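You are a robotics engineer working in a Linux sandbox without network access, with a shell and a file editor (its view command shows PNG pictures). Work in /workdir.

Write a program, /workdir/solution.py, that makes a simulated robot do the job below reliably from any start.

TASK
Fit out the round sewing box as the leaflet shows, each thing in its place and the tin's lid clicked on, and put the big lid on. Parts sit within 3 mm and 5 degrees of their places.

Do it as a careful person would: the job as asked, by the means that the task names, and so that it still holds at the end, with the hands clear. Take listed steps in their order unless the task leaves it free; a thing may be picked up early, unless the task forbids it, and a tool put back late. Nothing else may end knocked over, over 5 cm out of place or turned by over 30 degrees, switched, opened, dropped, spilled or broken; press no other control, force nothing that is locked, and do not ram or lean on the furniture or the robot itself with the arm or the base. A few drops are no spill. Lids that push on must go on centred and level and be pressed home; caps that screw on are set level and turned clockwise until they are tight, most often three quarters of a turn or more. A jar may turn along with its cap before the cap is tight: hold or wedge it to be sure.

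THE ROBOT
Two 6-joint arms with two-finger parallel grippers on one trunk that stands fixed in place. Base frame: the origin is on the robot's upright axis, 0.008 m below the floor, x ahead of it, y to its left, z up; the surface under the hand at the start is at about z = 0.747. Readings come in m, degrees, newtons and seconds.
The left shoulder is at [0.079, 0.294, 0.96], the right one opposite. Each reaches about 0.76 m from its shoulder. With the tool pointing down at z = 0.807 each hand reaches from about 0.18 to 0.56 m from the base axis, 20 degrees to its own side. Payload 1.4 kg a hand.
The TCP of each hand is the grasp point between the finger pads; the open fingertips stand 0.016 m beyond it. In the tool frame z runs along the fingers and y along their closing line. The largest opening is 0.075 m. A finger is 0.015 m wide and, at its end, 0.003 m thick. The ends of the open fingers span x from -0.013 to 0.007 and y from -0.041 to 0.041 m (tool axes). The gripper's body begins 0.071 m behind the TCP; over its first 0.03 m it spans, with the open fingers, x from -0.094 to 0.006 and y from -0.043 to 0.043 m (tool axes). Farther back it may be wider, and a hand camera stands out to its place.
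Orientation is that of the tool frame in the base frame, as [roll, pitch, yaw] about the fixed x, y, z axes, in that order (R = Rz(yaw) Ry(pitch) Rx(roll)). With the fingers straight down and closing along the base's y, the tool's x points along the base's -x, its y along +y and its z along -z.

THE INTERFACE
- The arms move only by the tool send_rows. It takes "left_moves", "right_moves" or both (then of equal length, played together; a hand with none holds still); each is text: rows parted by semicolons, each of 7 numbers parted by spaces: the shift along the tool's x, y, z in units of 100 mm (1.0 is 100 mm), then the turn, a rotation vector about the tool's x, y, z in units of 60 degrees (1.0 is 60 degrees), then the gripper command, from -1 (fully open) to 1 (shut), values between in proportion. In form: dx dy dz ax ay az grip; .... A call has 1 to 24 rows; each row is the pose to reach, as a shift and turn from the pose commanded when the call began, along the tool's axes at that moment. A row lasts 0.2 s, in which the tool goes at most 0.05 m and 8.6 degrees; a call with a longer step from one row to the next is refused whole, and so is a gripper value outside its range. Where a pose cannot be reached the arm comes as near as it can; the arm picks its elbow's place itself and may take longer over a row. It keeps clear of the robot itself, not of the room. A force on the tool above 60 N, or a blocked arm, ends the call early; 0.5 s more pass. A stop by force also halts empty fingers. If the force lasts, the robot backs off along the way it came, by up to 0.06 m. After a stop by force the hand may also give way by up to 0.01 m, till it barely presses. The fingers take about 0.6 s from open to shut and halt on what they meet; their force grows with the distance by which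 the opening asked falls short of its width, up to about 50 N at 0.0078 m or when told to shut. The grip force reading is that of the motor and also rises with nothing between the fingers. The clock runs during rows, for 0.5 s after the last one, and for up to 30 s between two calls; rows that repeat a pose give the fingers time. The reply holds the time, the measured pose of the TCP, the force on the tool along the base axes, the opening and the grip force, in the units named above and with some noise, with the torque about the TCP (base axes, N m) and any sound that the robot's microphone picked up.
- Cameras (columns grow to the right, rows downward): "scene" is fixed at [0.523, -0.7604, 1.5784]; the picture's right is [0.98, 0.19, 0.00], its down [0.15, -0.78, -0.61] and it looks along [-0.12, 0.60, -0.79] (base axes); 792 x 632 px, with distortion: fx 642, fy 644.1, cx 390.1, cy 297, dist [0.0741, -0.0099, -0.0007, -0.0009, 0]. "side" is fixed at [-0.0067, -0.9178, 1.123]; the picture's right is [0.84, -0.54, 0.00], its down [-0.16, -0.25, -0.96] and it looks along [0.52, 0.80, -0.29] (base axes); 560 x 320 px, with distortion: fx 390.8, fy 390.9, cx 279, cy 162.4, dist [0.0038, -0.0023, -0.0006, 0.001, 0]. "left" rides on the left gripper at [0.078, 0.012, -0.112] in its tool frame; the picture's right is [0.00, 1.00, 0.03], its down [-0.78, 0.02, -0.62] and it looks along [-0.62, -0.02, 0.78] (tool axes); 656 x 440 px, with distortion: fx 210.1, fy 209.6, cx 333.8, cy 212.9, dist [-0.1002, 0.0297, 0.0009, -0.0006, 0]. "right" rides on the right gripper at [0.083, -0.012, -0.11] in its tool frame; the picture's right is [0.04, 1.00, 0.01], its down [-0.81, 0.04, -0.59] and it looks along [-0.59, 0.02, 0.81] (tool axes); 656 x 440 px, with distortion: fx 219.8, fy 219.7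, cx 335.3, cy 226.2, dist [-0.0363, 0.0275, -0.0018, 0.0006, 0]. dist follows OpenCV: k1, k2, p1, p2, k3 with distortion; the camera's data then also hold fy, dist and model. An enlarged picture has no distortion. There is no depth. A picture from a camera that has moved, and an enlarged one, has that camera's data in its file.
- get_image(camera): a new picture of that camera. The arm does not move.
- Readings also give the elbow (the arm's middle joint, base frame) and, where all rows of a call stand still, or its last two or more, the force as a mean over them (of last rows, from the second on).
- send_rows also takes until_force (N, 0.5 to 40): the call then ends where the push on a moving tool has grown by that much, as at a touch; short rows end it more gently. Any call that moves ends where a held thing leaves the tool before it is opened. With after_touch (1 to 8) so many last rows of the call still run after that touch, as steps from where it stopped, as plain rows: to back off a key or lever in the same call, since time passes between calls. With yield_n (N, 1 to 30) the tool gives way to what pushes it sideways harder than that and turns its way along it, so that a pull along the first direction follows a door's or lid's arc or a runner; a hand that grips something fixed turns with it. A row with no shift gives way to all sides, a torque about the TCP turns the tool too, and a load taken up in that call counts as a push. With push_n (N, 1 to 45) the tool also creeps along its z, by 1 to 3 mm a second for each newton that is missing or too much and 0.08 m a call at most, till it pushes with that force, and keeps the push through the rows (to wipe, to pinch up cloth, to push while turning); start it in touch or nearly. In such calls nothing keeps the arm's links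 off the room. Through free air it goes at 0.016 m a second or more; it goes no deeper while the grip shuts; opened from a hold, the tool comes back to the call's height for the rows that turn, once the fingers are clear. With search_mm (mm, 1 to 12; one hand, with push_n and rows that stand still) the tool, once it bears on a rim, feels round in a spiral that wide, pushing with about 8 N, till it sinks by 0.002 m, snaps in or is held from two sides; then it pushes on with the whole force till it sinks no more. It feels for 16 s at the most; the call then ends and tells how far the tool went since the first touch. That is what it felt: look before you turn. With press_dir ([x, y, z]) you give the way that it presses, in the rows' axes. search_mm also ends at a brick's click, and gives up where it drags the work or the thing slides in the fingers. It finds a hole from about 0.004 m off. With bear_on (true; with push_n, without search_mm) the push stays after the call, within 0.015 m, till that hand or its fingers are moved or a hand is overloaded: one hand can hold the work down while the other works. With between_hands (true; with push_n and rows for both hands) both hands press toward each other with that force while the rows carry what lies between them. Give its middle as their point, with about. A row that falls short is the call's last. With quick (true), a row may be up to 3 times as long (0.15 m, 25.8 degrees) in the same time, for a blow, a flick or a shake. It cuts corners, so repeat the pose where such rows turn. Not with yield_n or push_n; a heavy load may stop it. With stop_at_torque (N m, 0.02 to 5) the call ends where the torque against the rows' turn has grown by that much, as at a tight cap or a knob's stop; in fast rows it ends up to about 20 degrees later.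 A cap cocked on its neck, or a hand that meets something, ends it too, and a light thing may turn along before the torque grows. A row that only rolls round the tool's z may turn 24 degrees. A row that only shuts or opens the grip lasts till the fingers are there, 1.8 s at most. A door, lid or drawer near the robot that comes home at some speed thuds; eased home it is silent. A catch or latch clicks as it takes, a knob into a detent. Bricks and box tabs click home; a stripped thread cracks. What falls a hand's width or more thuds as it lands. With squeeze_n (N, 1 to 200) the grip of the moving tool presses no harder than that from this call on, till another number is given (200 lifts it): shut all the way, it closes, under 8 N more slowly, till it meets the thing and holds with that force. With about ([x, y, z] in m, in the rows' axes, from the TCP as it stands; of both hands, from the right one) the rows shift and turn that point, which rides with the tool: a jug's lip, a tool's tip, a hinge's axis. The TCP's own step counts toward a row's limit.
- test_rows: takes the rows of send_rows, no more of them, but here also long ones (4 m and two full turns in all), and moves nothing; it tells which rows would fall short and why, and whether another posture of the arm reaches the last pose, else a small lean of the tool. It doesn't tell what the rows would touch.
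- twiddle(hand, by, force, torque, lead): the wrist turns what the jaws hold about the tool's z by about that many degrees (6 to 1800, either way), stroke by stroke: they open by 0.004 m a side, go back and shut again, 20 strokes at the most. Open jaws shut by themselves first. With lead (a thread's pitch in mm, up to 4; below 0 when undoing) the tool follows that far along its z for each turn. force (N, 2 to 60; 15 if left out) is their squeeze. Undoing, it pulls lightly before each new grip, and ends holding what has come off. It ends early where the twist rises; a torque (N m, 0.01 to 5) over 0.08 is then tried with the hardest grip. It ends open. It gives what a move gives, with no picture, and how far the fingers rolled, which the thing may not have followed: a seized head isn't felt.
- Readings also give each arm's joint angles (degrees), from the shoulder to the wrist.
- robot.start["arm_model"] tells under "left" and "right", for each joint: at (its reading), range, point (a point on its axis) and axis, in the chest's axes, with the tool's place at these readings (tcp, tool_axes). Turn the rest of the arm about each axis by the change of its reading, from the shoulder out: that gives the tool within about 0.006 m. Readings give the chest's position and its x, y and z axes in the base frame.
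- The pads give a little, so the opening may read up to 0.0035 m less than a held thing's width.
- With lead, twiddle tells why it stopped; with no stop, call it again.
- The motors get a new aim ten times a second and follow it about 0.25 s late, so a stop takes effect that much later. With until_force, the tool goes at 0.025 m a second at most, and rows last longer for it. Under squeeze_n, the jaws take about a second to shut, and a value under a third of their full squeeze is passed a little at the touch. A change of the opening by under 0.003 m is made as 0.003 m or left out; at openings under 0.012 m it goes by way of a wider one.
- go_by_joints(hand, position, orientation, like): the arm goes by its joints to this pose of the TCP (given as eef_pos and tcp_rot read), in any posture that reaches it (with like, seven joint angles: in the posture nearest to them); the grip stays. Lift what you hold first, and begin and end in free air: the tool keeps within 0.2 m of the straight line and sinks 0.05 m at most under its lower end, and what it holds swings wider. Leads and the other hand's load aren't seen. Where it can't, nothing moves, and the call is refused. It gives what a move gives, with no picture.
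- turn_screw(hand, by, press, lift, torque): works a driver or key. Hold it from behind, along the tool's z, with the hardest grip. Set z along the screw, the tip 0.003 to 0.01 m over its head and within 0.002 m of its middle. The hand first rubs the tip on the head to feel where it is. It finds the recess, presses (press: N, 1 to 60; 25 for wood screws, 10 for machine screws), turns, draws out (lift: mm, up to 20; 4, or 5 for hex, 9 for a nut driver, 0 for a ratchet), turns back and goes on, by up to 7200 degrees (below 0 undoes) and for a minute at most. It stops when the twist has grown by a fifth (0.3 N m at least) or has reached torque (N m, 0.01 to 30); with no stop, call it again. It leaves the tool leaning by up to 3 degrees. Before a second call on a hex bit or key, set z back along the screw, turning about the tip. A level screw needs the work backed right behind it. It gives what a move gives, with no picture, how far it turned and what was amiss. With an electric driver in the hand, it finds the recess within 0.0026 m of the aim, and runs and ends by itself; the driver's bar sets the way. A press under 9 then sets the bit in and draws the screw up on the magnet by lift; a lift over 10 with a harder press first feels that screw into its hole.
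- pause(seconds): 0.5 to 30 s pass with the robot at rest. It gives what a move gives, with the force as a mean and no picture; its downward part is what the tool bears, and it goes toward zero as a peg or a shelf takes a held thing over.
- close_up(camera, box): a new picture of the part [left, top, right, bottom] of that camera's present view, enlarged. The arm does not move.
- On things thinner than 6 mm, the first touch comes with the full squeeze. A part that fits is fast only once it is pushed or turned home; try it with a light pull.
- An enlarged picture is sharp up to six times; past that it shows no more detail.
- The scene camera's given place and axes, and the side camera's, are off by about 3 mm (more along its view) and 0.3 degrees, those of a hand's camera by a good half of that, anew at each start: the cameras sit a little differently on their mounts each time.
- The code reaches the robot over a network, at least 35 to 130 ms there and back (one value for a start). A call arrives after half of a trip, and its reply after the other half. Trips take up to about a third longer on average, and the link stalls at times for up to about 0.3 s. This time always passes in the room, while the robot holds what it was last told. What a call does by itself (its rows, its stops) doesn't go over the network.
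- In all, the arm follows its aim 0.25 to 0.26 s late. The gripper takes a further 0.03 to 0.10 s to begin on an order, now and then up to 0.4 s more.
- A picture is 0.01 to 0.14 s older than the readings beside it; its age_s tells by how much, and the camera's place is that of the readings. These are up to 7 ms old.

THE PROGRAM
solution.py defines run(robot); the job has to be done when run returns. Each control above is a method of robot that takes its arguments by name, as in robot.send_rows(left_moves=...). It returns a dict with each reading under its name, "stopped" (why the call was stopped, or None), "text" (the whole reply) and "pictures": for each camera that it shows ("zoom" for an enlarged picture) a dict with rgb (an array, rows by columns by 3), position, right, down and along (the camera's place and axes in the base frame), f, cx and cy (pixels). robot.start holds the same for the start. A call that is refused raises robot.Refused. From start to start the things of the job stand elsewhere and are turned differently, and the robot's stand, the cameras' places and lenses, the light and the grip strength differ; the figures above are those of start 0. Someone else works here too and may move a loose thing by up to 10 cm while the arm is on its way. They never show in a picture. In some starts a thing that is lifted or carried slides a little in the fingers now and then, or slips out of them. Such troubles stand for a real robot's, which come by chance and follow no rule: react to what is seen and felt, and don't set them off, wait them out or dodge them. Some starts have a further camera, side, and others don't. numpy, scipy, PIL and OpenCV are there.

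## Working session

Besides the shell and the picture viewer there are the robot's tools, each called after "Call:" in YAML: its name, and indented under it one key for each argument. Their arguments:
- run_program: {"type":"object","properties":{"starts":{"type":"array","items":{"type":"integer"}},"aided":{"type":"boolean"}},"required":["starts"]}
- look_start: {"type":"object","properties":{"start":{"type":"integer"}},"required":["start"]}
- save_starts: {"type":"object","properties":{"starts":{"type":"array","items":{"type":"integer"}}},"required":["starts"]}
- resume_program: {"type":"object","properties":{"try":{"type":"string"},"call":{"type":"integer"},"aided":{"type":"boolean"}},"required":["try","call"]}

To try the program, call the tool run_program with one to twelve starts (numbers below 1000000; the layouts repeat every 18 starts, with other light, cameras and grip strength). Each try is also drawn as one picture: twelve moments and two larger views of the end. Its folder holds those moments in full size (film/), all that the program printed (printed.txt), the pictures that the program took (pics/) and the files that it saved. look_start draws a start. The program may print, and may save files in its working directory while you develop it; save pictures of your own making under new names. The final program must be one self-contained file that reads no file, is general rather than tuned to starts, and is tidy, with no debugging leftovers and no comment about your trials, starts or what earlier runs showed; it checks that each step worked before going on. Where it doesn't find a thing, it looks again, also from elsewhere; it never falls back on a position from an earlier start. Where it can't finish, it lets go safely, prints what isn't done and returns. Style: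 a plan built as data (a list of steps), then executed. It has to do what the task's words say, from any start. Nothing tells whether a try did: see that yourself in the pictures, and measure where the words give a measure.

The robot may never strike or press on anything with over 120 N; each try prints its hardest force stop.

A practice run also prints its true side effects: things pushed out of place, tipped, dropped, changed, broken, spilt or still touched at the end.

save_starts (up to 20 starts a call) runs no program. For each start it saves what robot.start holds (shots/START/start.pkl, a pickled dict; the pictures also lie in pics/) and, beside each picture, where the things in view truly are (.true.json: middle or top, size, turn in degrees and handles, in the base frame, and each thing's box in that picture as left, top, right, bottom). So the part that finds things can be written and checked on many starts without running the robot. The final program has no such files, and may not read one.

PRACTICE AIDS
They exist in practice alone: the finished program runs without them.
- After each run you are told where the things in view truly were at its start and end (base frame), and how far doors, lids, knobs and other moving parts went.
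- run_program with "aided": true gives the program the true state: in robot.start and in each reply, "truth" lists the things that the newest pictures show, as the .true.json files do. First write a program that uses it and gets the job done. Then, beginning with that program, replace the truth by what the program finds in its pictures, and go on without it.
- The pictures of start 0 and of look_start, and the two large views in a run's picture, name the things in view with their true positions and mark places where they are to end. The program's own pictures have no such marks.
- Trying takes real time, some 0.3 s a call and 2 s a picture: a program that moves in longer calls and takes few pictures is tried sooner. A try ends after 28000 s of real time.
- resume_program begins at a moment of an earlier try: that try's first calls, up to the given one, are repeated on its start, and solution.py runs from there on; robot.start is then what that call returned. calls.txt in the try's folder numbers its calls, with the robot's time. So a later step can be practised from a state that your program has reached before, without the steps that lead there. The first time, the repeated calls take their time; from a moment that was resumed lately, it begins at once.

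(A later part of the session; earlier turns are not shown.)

```bash
cd /workdir; ls; wc -l src/*.py dev/*.py; cat build.sh tr.sh; du -sh runs; free -m
```

```text
build.sh
dev
pics
runs
shots
solution.py
src
start0
tr.sh
v
   125 src/a_geom.py
   368 src/b_vision.py
   136 src/c_shapes.py
   103 src/d_chain.py
    80 src/e_things.py
   195 src/f_hand.py
   282 src/g_bench.py
   111 src/h_plan.py
   214 src/i_job.py
    44 dev/bundle.py
    15 dev/ed.py
    18 dev/g1.py
    40 dev/g10.py
    41 dev/g2.py
    46 dev/g3.py
    34 dev/g4.py
     8 dev/g5.py
    14 dev/g6.py
    44 dev/g7.py
    46 dev/g8.py
    12 dev/g9.py
    87 dev/hook.py
    35 dev/kin.py
    23 dev/p1.py
    20 dev/s1.py
    22 dev/s2.py
    26 dev/show.py
    36 dev/util.py
  2225 total
#!/bin/bash
# ./build.sh final | ./build.sh 'python expr on plan p'
cd /workdir; cat src/*.py > solution.py
if [ "$1" != final ]; then cat dev/hook.py >> solution.py; echo "_EDIT=lambda p:${1:-p}" >> solution.py; [ -n "$2" ] && cat $2 >> solution.py; fi
python -c "import ast;ast.parse(open('solution.py').read())"
#!/bin/bash
# tr.sh RUN_START from to [grep -v pattern]
d=$(printf "/workdir/runs/%03d_start%s" ${1%_*} ${1#*_})
awk -v a=$2 -v b=$3 '{c=substr($1,2)+0} c>=a&&c<=b' $d/trace.txt | grep -v " spot \| review ${4:+\|$4}" | sed -E 's/ t[0-9]+ / /; s/m:watch [a-z ]+ /W /; s/o:measure BOX/B/; s/settle<line_up/sl/; s/ g[0-9]+ q3=[0-9]+//; s/lower<[a-z_]+/lo/; s/ (M|lag|load|tilt|corr) / /g; s/ lean/ /' | cut -c1-${W:-130}
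1.4G	runs
               total        used        free      shared  buff/cache   available
Mem:            3983         332        3361          13         520        3650
Swap:              0           0           0
```

```bash
cd /workdir; cat src/a_geom.py src/b_vision.py
```

```text
import itertools
from dataclasses import dataclass, field

import cv2
import numpy as np
from scipy.linalg import block_diag
from scipy.ndimage import gaussian_filter1d
from scipy.optimize import linear_sum_assignment
from scipy.spatial import ConvexHull
from scipy.spatial.transform import Rotation

MM = 1e-3
DEG = np.pi / 180
UP = np.array([0.0, 0.0, 1.0])


# ---------------------------------------------------------------- geometry

def turn(vector):
    return Rotation.from_rotvec(vector).as_matrix()


def turn_of(matrix):
    return Rotation.from_matrix(matrix).as_rotvec()


def pose(place=(0, 0, 0), axes=np.eye(3)):
    frame = np.eye(4)
    frame[:3, :3], frame[:3, 3] = axes, place
    return frame


def upright(place, yaw=0.0):
    return pose(place, turn(UP * yaw))


def yaw_of(frame):
    return np.arctan2(frame[1, 0], frame[0, 0])


def tilt_of(frame):
    return np.arccos(np.clip(frame[2, 2], -1, 1))


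def inverse(frame):
    return pose(-frame[:3, :3].T @ frame[:3, 3], frame[:3, :3].T)


def apply(frame, points):
    return np.asarray(points) @ frame[:3, :3].T + frame[:3, 3]


def shifted(frame, shift):
    return pose(shift) @ frame


def twisted(frame, twist, pivot=None):
    """The frame, turned by twist[3:] about the pivot and shifted by twist[:3]."""
    pivot = frame[:3, 3] if pivot is None else pivot
    axes = turn(twist[3:])
    return pose(pivot - axes @ pivot + twist[:3], axes) @ frame


def twist_between(start, end):
    return np.r_[end[:3, 3] - start[:3, 3], turn_of(end[:3, :3] @ start[:3, :3].T)]


def norm(vectors):
    return np.linalg.norm(vectors, axis=-1)


def unit(vectors):
    return vectors / np.maximum(norm(vectors), 1e-12)[..., None]


def wrap(angle, period=2 * np.pi):
    return (angle + period / 2) % period - period / 2


def heading(angle):
    return np.stack([np.cos(angle), np.sin(angle), np.zeros_like(angle)], -1)


class Tube:
    """An upright ring or, without a bore, a cylinder; given in millimetres."""

    def __init__(self, radius, foot, top, bore=0.0, at=(0, 0)):
        self.radius, self.foot, self.top, self.bore = (v * MM for v in (radius, foot, top, bore))
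        self.at = np.array(at) * MM

    def distance(self, points):
        out = norm(points[..., :2] - self.at)
        across = np.maximum(out - self.radius, self.bore - out if self.bore else -1)
        along = np.maximum(points[..., 2] - self.top, self.foot - points[..., 2])
        return np.where((across > 0) & (along > 0), np.hypot(across, along), np.maximum(across, along))

    def hides(self, points, eye, margin):
        ray = eye - points
        ends = np.array([self.foot - margin, self.top + margin]) - points[:, 2:]
        ends = np.sort(ends / np.where(ray[:, 2:] == 0, 1e-9, ray[:, 2:]), 1).clip(0, 1)
        start, way = points[:, :2] - self.at, ray[:, :2]
        nearest = np.clip(-(start * way).sum(1) / ((way * way).sum(1) + 1e-12), *ends.T)
        out = norm(start[:, None] + np.c_[nearest, ends][..., None] * way[:, None])
        return (ends[:, 1] > ends[:, 0]) & (out[:, 0] < self.radius + margin) & (out.max(1) > self.bore - margin)


class Hull:
    """The convex body round some corners; given in millimetres."""

    def __init__(self, corners):
        planes = ConvexHull(np.array(list(corners), float) * MM).equations
        self.planes = np.unique(planes.round(7), axis=0)

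    def distance(self, points):
        return (points @ self.planes[:, :3].T + self.planes[:, 3]).max(-1)

    def hides(self, points, eye, margin):
        gap = points @ self.planes[:, :3].T + self.planes[:, 3] - margin
        rate = (eye - points) @ self.planes[:, :3].T
        cross = -gap / np.where(rate == 0, 1e-12, rate)
        return np.where(rate < 0, cross, 0).max(1).clip(0) < np.where(rate >= 0, cross, 1).min(1).clip(None, 1)


def block(xs, ys, zs):
    return Hull(itertools.product(xs, ys, zs))


# ---------------------------------------------------------------- outlines
# An outline is a table with a row for each sample of an edge: its place (3), the edge's
# direction (3), the way to its lighter side (3, zero where either may be) and a weight.

def samples(places, directions, lighter, weight):
    columns = np.broadcast_arrays(np.asarray(places) * MM, directions, np.asarray(lighter, float))
    return np.c_[np.hstack(columns), np.full(len(places), float(weight))]


def circle(radius, z, count, at=(0, 0), lighter=0, half=0, weight=1):
    """A level circle; lighter is 1 for outside and -1 for inside, half 1 for the near and -1 for the far half."""
    out = heading(np.arange(count) * 2 * np.pi / count)
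    rows = samples(out * radius + [*at, z], np.cross(UP, out), out * lighter, weight)
    return lambda eye: rows[half * (out * (eye - rows[:, :3])).sum(1) >= 0]


def line(start, end, count, lighter=(0, 0, 0), weight=1):
    way = np.subtract(end, start).astype(float)
    rows = samples(start + np.outer((np.arange(count) + 0.5) / count, way), unit(way), lighter, weight)
    return lambda eye: rows


def flanks(low, high, count, at=(0, 0), weight=1):
    """The two sides of a cone between two (radius, z) pairs, as seen from the eye."""
    radius, z = (low + np.outer((np.arange(count) + 0.5) / count, np.subtract(high, low))).T
    slope = (high[0] - low[0]) / (high[1] - low[1])

    def seen_from(eye):
        away = eye / MM - [*at, low[1]]
        cosine = (low[0] + slope * away[2]) / max(norm(away[:2]), 1e-6)
        if abs(cosine) > 0.9:
            return np.empty((0, 10))
        outs = heading(np.arctan2(away[1], away[0]) + np.array([-1, 1]) * np.arccos(cosine))
        return np.vstack([samples(np.outer(radius, out) + np.outer(z, UP) + [*at, 0],
                                  unit(out * slope + UP), (0, 0, 0), weight) for out in outs])
    return seen_from


def dome(radius, foot, top, count):
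    """The horizon of half an ellipsoid."""
    size, middle = np.array([radius, radius, top - foot]), UP * foot
    ring = heading(np.arange(count) * 2 * np.pi / count)

    def seen_from(eye):
        away = (eye / MM - middle) / size
        axis, near = unit(away), 1 / max(norm(away), 1.01)
        side = unit(np.cross(UP, axis))
        out = ring @ [side, np.cross(axis, side), axis]
        places = axis * near + out * np.sqrt(1 - near ** 2)
        return samples(places * size + middle, unit(np.cross(axis, out) * size), (0, 0, 0), 1)[places[:, 2] > 0]
    return seen_from


@dataclass(eq=False)
class Shape:
    radius: float
    height: float
    solids: list
    edges: list = field(default_factory=list)
    patches: list = field(default_factory=list)


@dataclass(eq=False)
class Body:
    shape: Shape
    frame: np.ndarray

    @property
    def middle(self):
        return apply(self.frame, UP * self.shape.height / 2)

    @property
    def extent(self):
        return np.hypot(self.shape.radius, self.shape.height / 2)

    def may_hide(self, other, eye):
        ray, here = other.middle - eye, self.middle - eye
        return (norm(here - ray * np.clip(here @ ray / (ray @ ray), 0, 1)) < self.extent + other.extent
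                and not (self.shape is CAMERA_BOOM and self.distance(eye) < 0.01))

    def distance(self, points):
        local = apply(inverse(self.frame), points)
        return np.min([solid.distance(local) for solid in self.shape.solids], 0)

    def hides(self, points, eye, margin):
        back = inverse(self.frame)
        points, eye = apply(back, points), apply(back, eye)
        return np.any([solid.hides(points, eye, margin) for solid in self.shape.solids], 0)

    def outline(self, eye, others=(), curves=None):
        """The edges (or other curves) that can be seen from the eye, in the frame that the body stands in."""
        local_eye = apply(inverse(self.frame), eye)
        rows = np.vstack([curve(local_eye) for curve in curves or self.shape.edges])
        axes = self.frame[:3, :3].T
        rows = np.c_[apply(self.frame, rows[:, :3]), rows[:, 3:6] @ axes, rows[:, 6:9] @ axes, rows[:, 9]]
        rows = rows[~self.hides(rows[:, :3], eye, -0.15 * MM)]
        for other in others:
            if other is not self and other.may_hide(self, eye):
                rows = rows[~other.hides(rows[:, :3], eye, 0.5 * MM)]
        return rows


# ---------------------------------------------------------------- pictures

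class View:
    """A picture with its camera."""

    BINS = 16

    def __init__(self, picture, correction=np.eye(4), cast=0.0):
        self.rgb = np.asarray(picture["rgb"])
        self.size = np.array(self.rgb.shape[1::-1])
        self.focal = np.array([picture["f"], picture.get("fy", picture["f"])])
        self.centre = np.array([picture["cx"], picture["cy"]])
        self.lens = np.array(picture.get("dist", np.zeros(5)))
        axes = np.array([picture[key] for key in ("right", "down", "along")]).T
        self.frame = correction @ pose(picture["position"], turn(turn_of(axes)))
        self.tones = np.log(cv2.GaussianBlur(self.rgb.astype(np.float32), (0, 0), 0.8) + 12)
        self.cast, self.maps, self.spreads = cast, None, {}

    @property
    def eye(self):
        return self.frame[:3, 3]

    def project(self, points):
        local = (points - self.eye) @ self.frame[:3, :3]
        x, y = np.moveaxis(local[..., :2] / np.maximum(local[..., 2:], 1e-3), -1, 0).clip(-4, 4)
        k1, k2, p1, p2, k3 = self.lens
        r = np.minimum(x * x + y * y, 4.5)
        gain = 1 + r * (k1 + r * (k2 + r * k3))
        bent = [x * gain + 2 * p1 * x * y + p2 * (r + 2 * x * x), y * gain + p1 * (r + 2 * y * y) + 2 * p2 * x * y]
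        return np.stack(bent, -1) * self.focal + self.centre

    def on_level(self, pixels, z):
        """Where the rays through these pixels come down to that height."""
        lens = np.array([[self.focal[0], 0, self.centre[0]], [0, self.focal[1], self.centre[1]], [0, 0, 1]])
        flat = cv2.undistortPoints(pixels.astype(float)[:, None], lens, self.lens)[:, 0]
        rays = np.c_[flat, np.ones(len(flat))] @ self.frame[:3, :3].T
        return self.eye + rays * (min(z - self.eye[2], -0.01) / np.minimum(rays[:, 2:], -1e-3))

    def holds(self, pixels, margin=2):
        return np.all((pixels >= margin) & (pixels <= self.size - 1 - margin), -1)

    def scale(self, point):
        """Pixels for a metre at that point."""
        return self.focal[0] / max((point - self.eye) @ self.frame[:3, 2], 0.03)

    def read(self, image, pixels):
        flat = pixels.reshape(-1, 2).astype(np.float32)
        grid = np.resize(flat, (len(flat) // 1024 + 1, 1024, 2))
        values = cv2.remap(image, grid, None, cv2.INTER_LINEAR, borderMode=cv2.BORDER_REPLICATE)
        return values.reshape(-1, *image.shape[2:])[:len(flat)].reshape(pixels.shape[:-1] + image.shape[2:])

    def trace(self, rows):
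        """Pixels of an outline, their normals (toward the lighter side) and whether that side is known."""
        places = rows[..., :3]
        pixels = self.project(places)
        normals = unit(self.project(places + 1e-4 * rows[..., 3:6]) - pixels)[..., ::-1] * [1, -1]
        side = (normals * (self.project(places + 1e-4 * rows[..., 6:9]) - pixels)).sum(-1)
        return pixels, np.where(side[..., None] < 0, -normals, normals), side != 0

    def edge_maps(self):
        """How much each pixel looks like an edge: for each direction with a lighter side, then without."""
        if self.maps is None:
            smooth = cv2.GaussianBlur(self.tones, (0, 0), 0.8)
            gx, gy = (cv2.Sobel(smooth, cv2.CV_32F, 1 - k, k) / 8 for k in (0, 1))
            maps = np.empty((self.BINS * 3 // 2, *gx.shape[:2]), np.float32)
            for k, (c, s, _) in enumerate(heading(np.arange(self.BINS // 2) * 2 * np.pi / self.BINS).astype("f")):
                across, along = c * gx + s * gy, c * gy - s * gx
                either = saturate(np.maximum(contrast(across) - contrast(along), 0))
                rising = across.sum(-1) > 0
                maps[k], maps[k + self.BINS // 2], maps[k + self.BINS] = either * rising, either * ~rising, either
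            self.maps = maps
        return self.maps

    def spread_maps(self, reach):
        """The edge maps, forgiving by that many pixels, and the factor that they are shrunk by."""
        level = round(2 * np.log2(reach / 1.3))
        if level not in self.spreads:
            reach = 1.3 * 2 ** (level / 2)
            shrink = max(1, int(reach / 1.5))
            kernel = np.ones((2 * int(reach * 0.6) + 1,) * 2, np.uint8)
            small = [cv2.dilate(m, kernel)[::shrink, ::shrink] for m in self.edge_maps()]
            self.spreads[level] = np.array([cv2.GaussianBlur(m, (0, 0), 0.6 * reach / shrink) for m in small]), shrink
        return self.spreads[level]

    def support(self, spread, pixels, normals, sided):
        maps, shrink = spread
        bins = np.rint(np.arctan2(normals[..., 1], normals[..., 0]) * self.BINS / 2 / np.pi).astype(int)
        bins = np.where(sided, bins % self.BINS, self.BINS + bins % (self.BINS // 2))
        cells = np.rint(pixels / shrink).astype(int).clip(0, np.array(maps.shape[:0:-1]) - 1)
        return np.where(self.holds(pixels), maps[bins, cells[..., 1], cells[..., 0]], 0.25)


def contrast(slopes):
    """The size of a change of tone, in which a change of hue counts more than one of light."""
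    light = slopes.mean(-1)
    return np.sqrt(light ** 2 + 3 * ((slopes - light[..., None]) ** 2).sum(-1))


def saturate(strength):
    return strength ** 2 / (strength ** 2 + 0.02 ** 2)


# ---------------------------------------------------------------- fitting shapes to pictures

@dataclass
class Fit:
    frame: np.ndarray
    score: float
    seen: float
    doubt: np.ndarray


def leeway(shift, height=None, lean=0.0, spin=0.0):
    """How far a guess may be off, as twists: sideways and up in mm, lean and spin in degrees."""
    return np.diag(np.r_[np.array([shift, shift, shift if height is None else height]) * MM,
                         np.array([lean, lean, spin]) * DEG])


def pixel_rates(view, places, pivot, twists):
    moves = twists[:, None, :3] + np.cross(twists[:, None, 3:], places - pivot)
    return (view.project(places + 1e-3 * moves) - view.project(places)) * 1e3


def search(view, body, others, twists, pivot):
    """The amounts of the twists that best lay the body's outline on the picture's edges."""
    random = np.random.default_rng(0)
    amounts = np.zeros(len(twists))
    trials = random.normal(size=(2500, len(twists))) * 1.2
    reach = None
    while reach is None or reach > 1.3:
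        rows = Body(body.shape, twisted(body.frame, amounts @ twists, pivot)).outline(view.eye, others)
        rows = rows[view.holds(view.project(rows[:, :3]))]
        if len(rows) < 8:
            break
        rows = rows[random.permutation(len(rows))[:260]]
        pixels, normals, sided = view.trace(rows)
        rates = pixel_rates(view, rows[:, :3], pivot, twists)
        across = (rates * normals).sum(-1)
        stiffness = across @ across.T / len(rows)
        reach = max(1.3, 0.22 * np.sqrt(np.trace(stiffness)) if reach is None else 0.55 * reach)
        spread = view.spread_maps(reach)
        jitter = np.linalg.cholesky(np.linalg.inv(stiffness / (0.7 * reach) ** 2 + 4 * np.eye(len(twists))))
        for _ in range(3):
            moved = pixels + np.tensordot(trials - amounts, rates, 1)
            worth = view.support(spread, moved, normals, sided) @ rows[:, 9] / rows[:, 9].sum()
            best = trials[np.argsort(0.003 * (trials ** 2).sum(1) - worth)[:40]]
            trials = np.vstack([best, best.repeat(14, 0) + random.normal(size=(560, len(twists))) @ jitter.T])
        amounts = best[0]
    return amounts


def edge_peaks(view, pixels, normals, sided, reach=7):
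    """Offsets (pixels along the normals) and strengths of the edges near each sample."""
    steps = np.arange(-reach - 1, reach + 1.1, 0.5)
    along = normals[:, None, None, ::-1] * [1, -1] * np.linspace(-2, 2, 3)[:, None]
    profile = view.read(view.tones, (pixels[:, None] + normals[:, None] * steps[:, None])[:, :, None] + along).mean(2)
    slopes = gaussian_filter1d(np.exp(profile), 1.2, 1, order=1) * 2 / np.exp(profile).mean(1, keepdims=True)
    strength = np.where(sided[:, None] & (slopes.sum(-1) < 0), 0, contrast(slopes))
    before, here, after = strength[:, :-2], strength[:, 1:-1], strength[:, 2:]
    peak = (here > before) & (here >= after)
    offsets = steps[1:-1] + peak * 0.25 * (after - before) / np.maximum(2 * here - before - after, 1e-9)
    return offsets, peak * saturate(here)


def fit(views, body, others, twists, pivot=None, searching=True):
    """Lay the body's outline on the pictures' edges, moving it by the twists."""
    pivot = body.frame[:3, 3] if pivot is None else pivot
    twists = twists[norm(twists) > 0]
    amounts = search(views[0], body, others, twists, pivot) if searching else np.zeros(len(twists))
    for blur in (2.0, 1.2, 0.8):
        placed = Body(body.shape, twisted(body.frame, amounts @ twists, pivot))
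        parts = []
        for view in views:
            rows = placed.outline(view.eye, others)
            rows = rows[view.holds(view.project(rows[:, :3]), 4)]
            pixels, normals, sided = view.trace(rows)
            across = (pixel_rates(view, rows[:, :3], pivot, twists) * normals).sum(-1).T
            parts.append((across, *edge_peaks(view, pixels, normals, sided), rows[:, 9]))
        across, offsets, strengths, weights = (np.concatenate(column) for column in zip(*parts))
        if len(weights) < 8:
            return Fit(body.frame, 0.0, 0.0, twists.T @ twists)
        step = np.zeros_like(amounts)
        for _ in range(8):
            pull = strengths * np.exp(-0.5 * ((offsets - (across @ step)[:, None]) / blur) ** 2)
            total = pull.sum(1)
            trust = weights * total / (total + 0.25)
            stiffness = across.T * trust @ across + np.eye(len(twists))
            step = np.linalg.solve(stiffness, across.T * trust @ ((pull * offsets).sum(1) / (total + 1e-9)) - amounts)
        amounts = amounts + step
    found = (strengths * np.exp(-0.5 * ((offsets - (across @ step)[:, None]) / 1.2) ** 2)).max(1)
    return Fit(twisted(body.frame, amounts @ twists, pivot), found @ weights / weights.sum(), weights.sum(),
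               twists.T @ np.linalg.inv(stiffness) @ twists)


# ---------------------------------------------------------------- looking for things

CHROMA = np.array([[1, 0], [-0.5, 0.866], [-0.5, -0.866]], np.float32)


def colour_cast(view):
    """The tint that the camera and the light give to the room's greys."""
    tones = view.tones[::4, ::4].reshape(-1, 3)
    lit = tones.mean(1) >= np.percentile(tones.mean(1), 25)
    tints, cast = tones[lit] @ CHROMA, np.zeros(2)
    for _ in range(5):
        away = norm(tints - cast)
        cast = np.median(tints[away <= np.median(away)], 0)
    return cast


@dataclass
class Colour:
    hues: tuple
    saturations: tuple

    def likeness(self, tints):
        hue, saturation = np.degrees(np.arctan2(tints[..., 1], tints[..., 0])), norm(tints)
        aside = np.maximum(np.abs(wrap(hue - np.mean(self.hues), 360)) - np.ptp(self.hues) / 2, 0)
        nearest = saturation.clip(*self.saturations)
        return np.exp(-0.5 * ((aside * DEG * nearest) ** 2 + (saturation - nearest) ** 2) / 0.08 ** 2)


def tints_of(view, body, others):
    pixels = view.project(body.outline(view.eye, others, body.shape.patches)[:, :3])
    pixels = pixels[view.holds(pixels)]
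    return view.read(view.tones, pixels) @ CHROMA - view.cast if len(pixels) else np.empty((0, 2))


def scan(view, shape, colour, rests, allowed, count, step=3):
    """The frames at which the picture looks most like the shape. The rests are the frames in which it can
    lie, but for a level shift; allowed tells where its middle may be."""
    likeness = colour.likeness(view.tones @ CHROMA - view.cast).astype(np.float32) if colour else None
    nearby = cv2.dilate(likeness, np.ones((8 * step + 1,) * 2)) if colour else None
    spread, cell = view.spread_maps(0.9 * step), np.clip(view.focal[0] / 8, 24, 128)
    grid = np.mgrid[:view.size[0]:step, :view.size[1]:step].reshape(2, -1).T
    found = []
    for rest in rests:
        middle = Body(shape, rest).middle
        pixels = grid[nearby[grid[:, 1], grid[:, 0]] > 0.5] if colour else grid
        if len(pixels) == 0:
            break
        places = view.on_level(pixels, middle[2])
        keep = allowed(places)
        pixels, places = pixels[keep], places[keep]
        cells = pixels // cell @ [1, 1000]
        for inside in (np.flatnonzero(cells == number) for number in np.unique(cells)):
            body = Body(shape, shifted(rest, places[inside].mean(0) - middle))
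            shifts = (pixels[inside] - view.project(body.middle))[:, None]
            rows = body.outline(view.eye)
            if len(rows) < 8:
                continue
            outline, normals, sided = view.trace(rows[::len(rows) // 90 + 1])
            worth = view.support(spread, outline + shifts, normals, sided).mean(1)
            if colour:
                patches = view.project(body.outline(view.eye, (), shape.patches)[:, :3])
                worth *= 0.4 + 0.6 * view.read(likeness, patches + shifts).mean(1) if len(patches) else 0.7
            found += [(worth[k], shifted(rest, places[inside[k]] - middle)) for k in np.argsort(-worth)[:30:3]]
    chosen = []
    for _, frame in sorted(found, key=lambda entry: -entry[0]):
        if all(norm(twist_between(other, frame) * np.repeat([1, shape.radius], 3)) > 12 * MM for other in chosen):
            chosen.append(frame)
        if len(chosen) == count:
            break
    return chosen
```

```bash
cd /workdir; cat src/c_shapes.py src/d_chain.py src/e_things.py
```

```text
# ---------------------------------------------------------------- the kit (millimetres)
# The box's frame has its origin under its middle, x toward the pegs and y to the left.

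FLOOR, RIM = 6, 52
PEGS = [71 * heading(angle * DEG)[:2] for angle in (72, 45, 18, -18, -45, -72)]
STUBS = [79 * heading(angle * DEG)[:2] for angle in (104, 166)]
CUSHION_RING = 54 * heading(135 * DEG)[:2]
TIN_RING = 60 * heading(225 * DEG)[:2]
BOARD = np.array([[-135, -430], [185, 430]]) * MM
BOARD_THICKNESS = 12 * MM


def box_shape():
    solids = [Tube(109.5, 0, RIM, 106), Tube(109.5, 0, FLOOR)]
    edges = [circle(109.5, RIM, 100, lighter=-1), circle(106, RIM, 100, lighter=1), circle(109.5, 0, 50),
             flanks((109.5, 0), (109.5, RIM), 5), circle(106, FLOOR, 70, lighter=-1)]
    for at, inner in ((CUSHION_RING, 21.8), (TIN_RING, 24.8)):
        solids.append(Tube(inner + 3.8, FLOOR, 11.9, inner, at))
        edges += [circle(inner + 3.8, FLOOR, 36, at, 1, 1), circle(inner + 3.8, 12.7, 36, at, 1, -1),
                  circle(inner, FLOOR, 36, at, -1, -1), circle(inner, 11.8, 36, at, -1, 1)]
    for at, radius, top in [(at, 2.75, 25) for at in PEGS] + [(at, 5.2, 17) for at in STUBS]:
        solids.append(Tube(radius, FLOOR, top, 0, at))
        edges += [flanks((radius, FLOOR), (radius, top), 4, at), circle(radius, FLOOR, 8, at, 1, 1),
                  circle(radius, top, 8, at, -1, 1)]
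    for quarter, side in itertools.product(range(4), (1, -1)):
        axes = turn(UP * quarter * np.pi / 2) * [1, side, 1]
        solids.append(Hull(axes @ corner for corner in itertools.product((98, 106), (2.3, 7.45), (FLOOR, 40))))
        edges += [line(axes @ (98, y, FLOOR), axes @ (98, y, 38), 4) for y in (2.3, 7.45)]
        edges.append(line(axes @ (98, 7.45, 42), axes @ (105, 7.45, 42), 2))
    return Shape(110 * MM, RIM * MM, solids, edges)


def divider_shape(notch_foot, notch_top):
    web = (0, notch_foot) if notch_foot else (notch_top, 36)
    solids = [block(xs, (-2, 2), (0, 36)) for xs in ((-105, -2.4), (2.4, 105))] + [block((-3, 3), (-2, 2), web)]
    edges, patches = [], []
    for end, side in itertools.product((1, -1), repeat=2):
        edges += [line((6 * end, 2 * side, 36), (104 * end, 2 * side, 36), 16),
                  line((6 * end, 2 * side, 0), (102 * end, 2 * side, 0), 12),
                  line((105 * end, 2 * side, 3), (105 * end, 2 * side, 35), 8),
                  line((2.4 * end, 2 * side, notch_foot + 3), (2.4 * end, 2 * side, notch_top - 3), 3),
                  line((105 * end, 0, 36), (105 * end, 1.2 * side, 36), 3),
                  line((105 * end, 0, 0), (105 * end, 1.2 * side, 0), 3)]
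        patches += [line((8 * end, y * side, z), (100 * end, y * side, z), 5) for y, z in ((2, 27), (2, 17), (0.5, 36))]
    return Shape(105 * MM, 36 * MM, solids, edges, patches)


BOX = box_shape()
CREAM_DIVIDER = divider_shape(18, 36)
TEAL_DIVIDER = divider_shape(0, 18)
REEL = Shape(13 * MM, 36 * MM, [Tube(13, 0, 3), Tube(13, 33, 36), Tube(12.2, 0, 36)],
             [circle(13, 36, 48), circle(3.5, 36, 16, lighter=1), circle(13, 33.2, 20),
              circle(13, 0, 48), circle(3.5, 0, 16, lighter=1), flanks((12.2, 4), (12.2, 32), 10)],
             [circle(8.5, 36, 16), circle(8.5, 0, 16), circle(12.2, 24, 12)])
THIMBLE = Shape(9 * MM, 22 * MM, [Tube(9, 0, 2), Tube(7.6, 0, 17), Tube(5.8, 0, 21.6)],
                [circle(9.2, 2.2, 30, lighter=-1), circle(8.55, 2.7, 20, lighter=1), circle(9, 0, 12),
                 flanks((8.5, 3), (7.8, 17.5), 8), circle(5.95, 21.6, 30)],
                [circle(3, 21.6, 12)])
CUSHION = Shape(21 * MM, 36 * MM, [Tube(21, 0, 19.7), Tube(18.5, 0, 25), Tube(15.5, 0, 30), Tube(10, 0, 34.5)],
                [circle(21, 0, 40), flanks((21, 0), (21, 19.7), 6), circle(21.1, 19.7, 48), circle(20.05, 20, 48),
                 dome(20.3, 20, 36.6, 50)],
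                [circle(16, 30, 14), circle(6, 35, 6)])
TIN = Shape(24 * MM, 28 * MM, [Tube(24, 0, 19.7), Tube(22.25, 0, 27.8, 21.4), Tube(22, 0, 21.5)],
            [circle(24, 0, 48, lighter=1), flanks((24, 0), (24, 19.7), 8), circle(24, 19.7, 30),
             circle(22.25, 27.8, 48), circle(21.4, 21.6, 40, lighter=-1)],
            [circle(24, 6, 20), circle(24, 15, 20)])
TIN_LID = Shape(24.5 * MM, 11.2 * MM, [Tube(24.45, 0, 10), Tube(23.5, 0, 11.15)],
                [circle(24.45, 0, 48), flanks((24.45, 0), (24.45, 10), 3), circle(24.45, 10, 48),
                 circle(23.5, 11.15, 60)],
                [circle(15, 11.15, 12), circle(24.45, 5, 24)])
BIG_LID = Shape(114 * MM, 40 * MM, [Tube(113.5, 0, 15), Tube(112, 0, 17), Tube(9, 0, 24), Tube(12.8, 23.7, 38.2)],
                [circle(113.5, 0, 80), circle(112.2, 17, 100), circle(106.9, 17, 60, lighter=-1),
                 circle(105.5, 17, 60, lighter=1), flanks((13, 24), (13, 35), 5),
                 circle(12.8, 38.2, 20, lighter=-1, half=-1), circle(13, 23.7, 20, half=1)],
                [circle(97, 17, 24), circle(35, 17, 12)])
STANDS = Shape(0.43, 12 * MM, [block((x - 11, x + 11), (y + 2.5 * side, y + 12 * side), (0, 12))
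                               for x in (-45, 95) for y in (345, 390) for side in (1, -1)])

# The leaflet's frame has its origin in the middle of its lower edge, z up the sheet and y to the left.
LEAFLET_LEAN = turn([0, 30 * DEG, 0])
LEAFLET_REELS = np.array([(0, -138.4, 220), (0, -149.6, 230.4), (0, -164.8, 235.2),
                          (0, 160, 149.6), (0, 148.4, 140), (0, 143.2, 127.6)]) * MM


def printed_circle(radius, y, z):
    out = heading(np.arange(32) * np.pi / 16)[:, ::-1]
    rows = samples(out * radius + [0, y, z], np.cross([1, 0, 0], out), out, 1)
    return lambda eye: rows


LEAFLET = Shape(210 * MM, 301 * MM, [block((0, 3), (-210, 210), (0, 301))],
                [line((0, -210, z), (0, 210, z), 24) for z in (0, 301)]
                + [line((0, y, 0), (0, y, 301), 18) for y in (-210.5, 210.5)]
                + [printed_circle(*disc) for disc in
                   ((34.4, -152, 46), (39, -50.8, 50.4), (30.8, 152, 217.6), (30.8, 50.8, 217.6))])


# ---------------------------------------------------------------- the robot (millimetres)

TRUNK = Shape(1.6, 1.6, [block((-100, 172), (-435, 435), (795, 852))])
CAMERA_BOOM = Shape(0.17, 0.0, [block((66, 96), (-26, 26), (-128, -96)), block((-20, 80), (-16, 16), (-122, -104))])

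# A finger's sections from its tip up: z, from x, to x, thickness.
FINGER = [(16.5, -4, 5, 2.5), (12, -9, 7, 3), (-1, -18, 7, 5.2), (-11, -25, 7, 6.7),
          (-30, -46, 7, 14.5), (-42, -70, 7, 22), (-47, -94, 8, 27), (-60, -94, 8, 27)]


def gripper_shape(width):
    solids = [block((-94, 8), (-45, 45), (-100, -58))]
    for side, part in itertools.product((1, -1), (FINGER[:4], FINGER[3:6], FINGER[5:])):
        solids.append(Hull((x, side * (width / MM / 2 + y), z) for z, back, front, thickness in part
                           for x in (back, front) for y in (0, thickness)))
    return Shape(0.15, 0.0, solids)


def gripper_points(width):
    """Points all over the gripper and its camera, and the extra room that each is to keep."""
    points = list(itertools.product((-94, -70, -45, -20, 8), (-45, -20, 0, 20, 45), (-58, -100)))
    points += itertools.product((64, 97), (-26, 0, 26), (-128, -94))
    heights = np.array([16.5, 14, 12, 9, 6, 2, -2, -6, -11, -17, -23, -30, -36, -42, -47])
    for z, back, front, thickness in zip(*(np.interp(-heights, -np.array(FINGER)[:, 0], c) for c in zip(*FINGER))):
        across = width / MM / 2 + np.array([0, thickness / 2, thickness])
        points += itertools.product(np.linspace(back, front, 7), np.r_[across, -across], [z])
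    points = np.array(points, float) * MM
    return points, 0.06 * np.maximum(norm(points) - 0.02, 0)


def finger_edges(width):
    lines = [((7, 2.8, 13), (7, 5.2, -1), 10, (0, 1, 0)), ((7, 6.3, -10), (7, 14.3, -30), 10, (0, 1, 0)),
             ((-8.9, 0, 10), (-30.1, 0, -20), 16, (0, -1, 0)), ((5, 0.4, 16.6), (5, 1.6, 16.6), 3, (0, 0, 1))]
    apart = np.array([0, width / MM / 2, 0])
    return Shape(0.12, 0.0, [block((-94, 8), (-45, 45), (-100, -58))],
                 [line((start + apart) * mirror, (end + apart) * mirror, count, mirror * lighter)
                  for start, end, count, lighter in lines for mirror in np.array([[1, 1, 1], [1, -1, 1]])])


# ---------------------------------------------------------------- the arms' kinematics and errors

JOINTS = [0, 1, 3, 4, 5, 6]


class Chain:
    """One arm's joints, as robot.start describes them."""

    def __init__(self, start, side):
        model = start["arm_model"][side]
        chest = pose(start["chest position"], np.array(start["chest axes"]).T)
        self.rest = np.radians(model["at"])[JOINTS]
        self.limits = np.radians(model["range"])[JOINTS].T
        self.points = apply(chest, np.array(model["point"])[JOINTS])
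        self.axes = unit(np.array(model["axis"])[JOINTS] @ chest[:3, :3].T)
        self.tool = chest @ pose(model["tcp"], turn(turn_of(np.array(model["tool_axes"]).T)))
        self.base = self.points[0]

    def forward(self, angles):
        """The tool's frame, its rates for each joint, and a point on each joint's axis."""
        frame, points, axes = np.eye(4), np.empty((6, 3)), np.empty((6, 3))
        for k, turned in enumerate(turn(self.axes * (angles - self.rest)[:, None])):
            points[k], axes[k] = apply(frame, self.points[k]), frame[:3, :3] @ self.axes[k]
            frame = frame @ pose(self.points[k] - turned @ self.points[k], turned)
        frame = frame @ self.tool
        return frame, np.vstack([np.cross(axes, frame[:3, 3] - points).T, axes.T]), points

    def solve(self, frame):
        """Joint angles that give the frame with the elbow up, or None."""
        angles = np.radians([0.0, 35, 85, 45, 90, 0])
        here, there = self.forward(angles)[0], frame[:3, 3] - 0.2 * frame[:3, 2] - self.base
        bearing = np.arctan2(there[1], there[0])
        angles[0] = bearing * self.axes[0, 2]
        angles[5] = wrap(yaw_of(frame) - yaw_of(here) - bearing) * np.sign(self.axes[5, 2])
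        weights = np.array([1, 1, 1, 0.3, 0.3, 0.3])
        for _ in range(14):
            here, rates, _ = self.forward(angles)
            error, rates = twist_between(here, frame) * weights, rates * weights[:, None]
            if norm(error) < 2e-4:
                return angles
            step = np.linalg.solve(rates.T @ rates + 1e-5 * np.eye(6), rates.T @ error)
            angles = np.clip(angles + step * min(1, 0.6 / np.abs(step).max()), *self.limits)
        return None

    def slack(self, frame):
        """Degrees that are left, at this frame, to a joint's limit or a too straight elbow."""
        angles = self.solve(frame)
        if angles is None:
            return -90.0
        return min(np.degrees(np.abs(self.limits - angles)).min() - 6, np.degrees(angles[2]) - 38)


class PoseError:
    """How far a hand truly lies from its reading: a Gaussian process over the arm's posture."""

    SMOOTH = np.diag(leeway(1.5, 1.5, 0.3, 0.3)) ** 2
    PLAY = np.diag(leeway(0.4, 0.4, 0.1, 0.15)) ** 2
    SPAN = np.radians([40, 22, 22, 35, 30, 80])
    MASSES = np.array([0.5, 1.0, 0.5, 0.45, 0.4, 0.6])

    def __init__(self, chain):
        self.chain, self.sightings, self.weights = chain, [], None

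    def effects(self, angles):
        """What offsets of the joints, their sag and offsets of the base and tool do to the hand."""
        frame, rates, points = self.chain.forward(angles)
        masses = np.vstack([points[1:], apply(frame, [-0.044, 0, -0.09])])
        loads = np.array([9.8 * self.MASSES[k:] @ np.cross(UP, masses[k:] - points[k]) @ rates[3:, k]
                          for k in range(6)])
        of_base = np.eye(6)
        of_base[:3, 3:] = np.cross(np.eye(3), frame[:3, 3] - self.chain.base).T
        return np.hstack([rates * np.radians([0.7, 0.7, 0.7, 2, 2, 3]),
                          rates[:, 3:] * np.radians([0, 0, 0, 1.5, 1.5, 1.5])[:, None],
                          rates * loads * np.radians([0, 0.05, 0.1, 0.4, 1.3, 0.5]),
                          of_base @ leeway(7, 5, 0.4, 0.4),
                          np.vstack([frame[:3, :3] * 2 * MM, np.zeros((3, 3))])])

    def likeness(self, angles, effects):
        known = np.array([sighting[0] for sighting in self.sightings])
        apart = norm((angles - known) / self.SPAN)
        return (effects @ np.vstack([sighting[1] for sighting in self.sightings]).T
                + np.kron(np.exp(-0.5 * apart ** 2), np.diag(self.SMOOTH))
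                + np.kron(np.exp(-1.5 * apart), np.diag(self.PLAY)))

    def learn(self, angles, error, doubt):
        others = [old for old in self.sightings if norm((old[0] - angles) / self.SPAN) > 0.12]
        self.sightings = others[-70:] + [(angles, self.effects(angles), error, doubt)]
        gram = np.vstack([self.likeness(*sighting[:2]) for sighting in self.sightings])
        for k, sighting in enumerate(self.sightings):
            gram[6 * k:6 * k + 6, 6 * k:6 * k + 6] += sighting[3]
        self.weights = np.linalg.inv(gram)

    def predict(self, angles):
        """The error as a twist, and its covariance."""
        effects = self.effects(angles)
        doubt = effects @ effects.T + np.diag(self.SMOOTH + self.PLAY)
        if not self.sightings:
            return np.zeros(6), doubt
        likeness = self.likeness(angles, effects)
        gain = likeness @ self.weights
        return gain @ np.concatenate([sighting[2] for sighting in self.sightings]), doubt - gain @ likeness.T + np.diag(self.PLAY)


# ---------------------------------------------------------------- the things of the job

@dataclass(eq=False)
class Kind:
    """How a sort of thing is handled; lengths in millimetres."""
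    shape: Shape
    width: float  # between the pads
    tips: tuple  # heights of the fingertips over its foot, the better first
    gate: float  # the height over its seat at which it begins to go in
    squeeze: float = 25
    offsets: tuple = (0,)  # where along its length it may be held

    @property
    def round(self):
        return len(self.offsets) == 1

    @property
    def large(self):
        return self.shape.radius > 0.05

    def leeway(self, shift, height, lean=0.0, spin=1.5):
        return leeway(shift, height, lean, 0 if self.round else spin)


ALONG_DIVIDER = (-30, -50, 30, -70)
KINDS = {
    "cream divider": Kind(CREAM_DIVIDER, 4, (16, 22), 46, 45, ALONG_DIVIDER),
    "teal divider": Kind(TEAL_DIVIDER, 4, (16, 22), 46, 45, ALONG_DIVIDER),
    "reel": Kind(REEL, 26, (18, 23, 27), 20),
    "thimble": Kind(THIMBLE, 17, (7, 11), 13, 18),
    "pincushion": Kind(CUSHION, 42, (10, 12), 7),
    "tin": Kind(TIN, 48, (10, 12), 7),
    "tin lid": Kind(TIN_LID, 49, (2.5,), 8),
    "big lid": Kind(BIG_LID, 26, (22,), 12, 45),
}
REEL_HUES = {"red reel": -2, "orange reel": 33, "yellow reel": 54,
             "green reel": 110, "blue reel": -150, "purple reel": -80}
COLOURS = {
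    "big lid": Colour((-190, -125), (0.03, 0.3)),
    "teal divider": Colour((160, 192), (0.4, 1.0)),
    "cream divider": Colour((30, 80), (0.05, 0.3)),
    "tin": Colour((-30, 70), (0.0, 0.45)),
    "pincushion": Colour((-35, 3), (0.3, 0.8)),
    "tin lid": Colour((42, 58), (0.65, 2.2)),
    **{name: Colour((hue - 14, hue + 14), (0.25, 2.0)) for name, hue in REEL_HUES.items()},
    "thimble": Colour((-180, 180), (0.0, 0.16)),
}


@dataclass(eq=False)
class Thing(Body):
    """A part of the kit; its frame is None while it isn't known where it is."""
    name: str
    kind: Kind
    colour: Colour
    tint: np.ndarray = None
    fitted: bool = False


def new_thing(name):
    kind = KINDS["reel" if name in REEL_HUES else name]
    return Thing(kind.shape, None, name, kind, COLOURS[name])


def by_hue(tints):
    """The names of the reels that these tints belong to, and the worst mismatch in degrees."""
    hues = np.degrees(np.arctan2(*np.transpose(tints)[::-1]))
    apart = np.abs(wrap(hues[:, None] - list(REEL_HUES.values()), 360))
    rows, columns = linear_sum_assignment(apart ** 2)
    return [list(REEL_HUES)[column] for column in columns], apart[rows, columns].max()


def belief(view, thing, found, others):
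    """How well a fit bears out, by its edges and its colour, that this is the thing: 0 to 1."""
    body = Body(thing.shape, found.frame)
    tints = tints_of(view, body, others)
    colour = thing.colour.likeness(tints).mean() if len(tints) else 0.0
    return found.score * (0.4 + 0.6 * min(1, 1.3 * colour)) * min(1, 0.5 + found.seen / len(body.outline(view.eye)))
```

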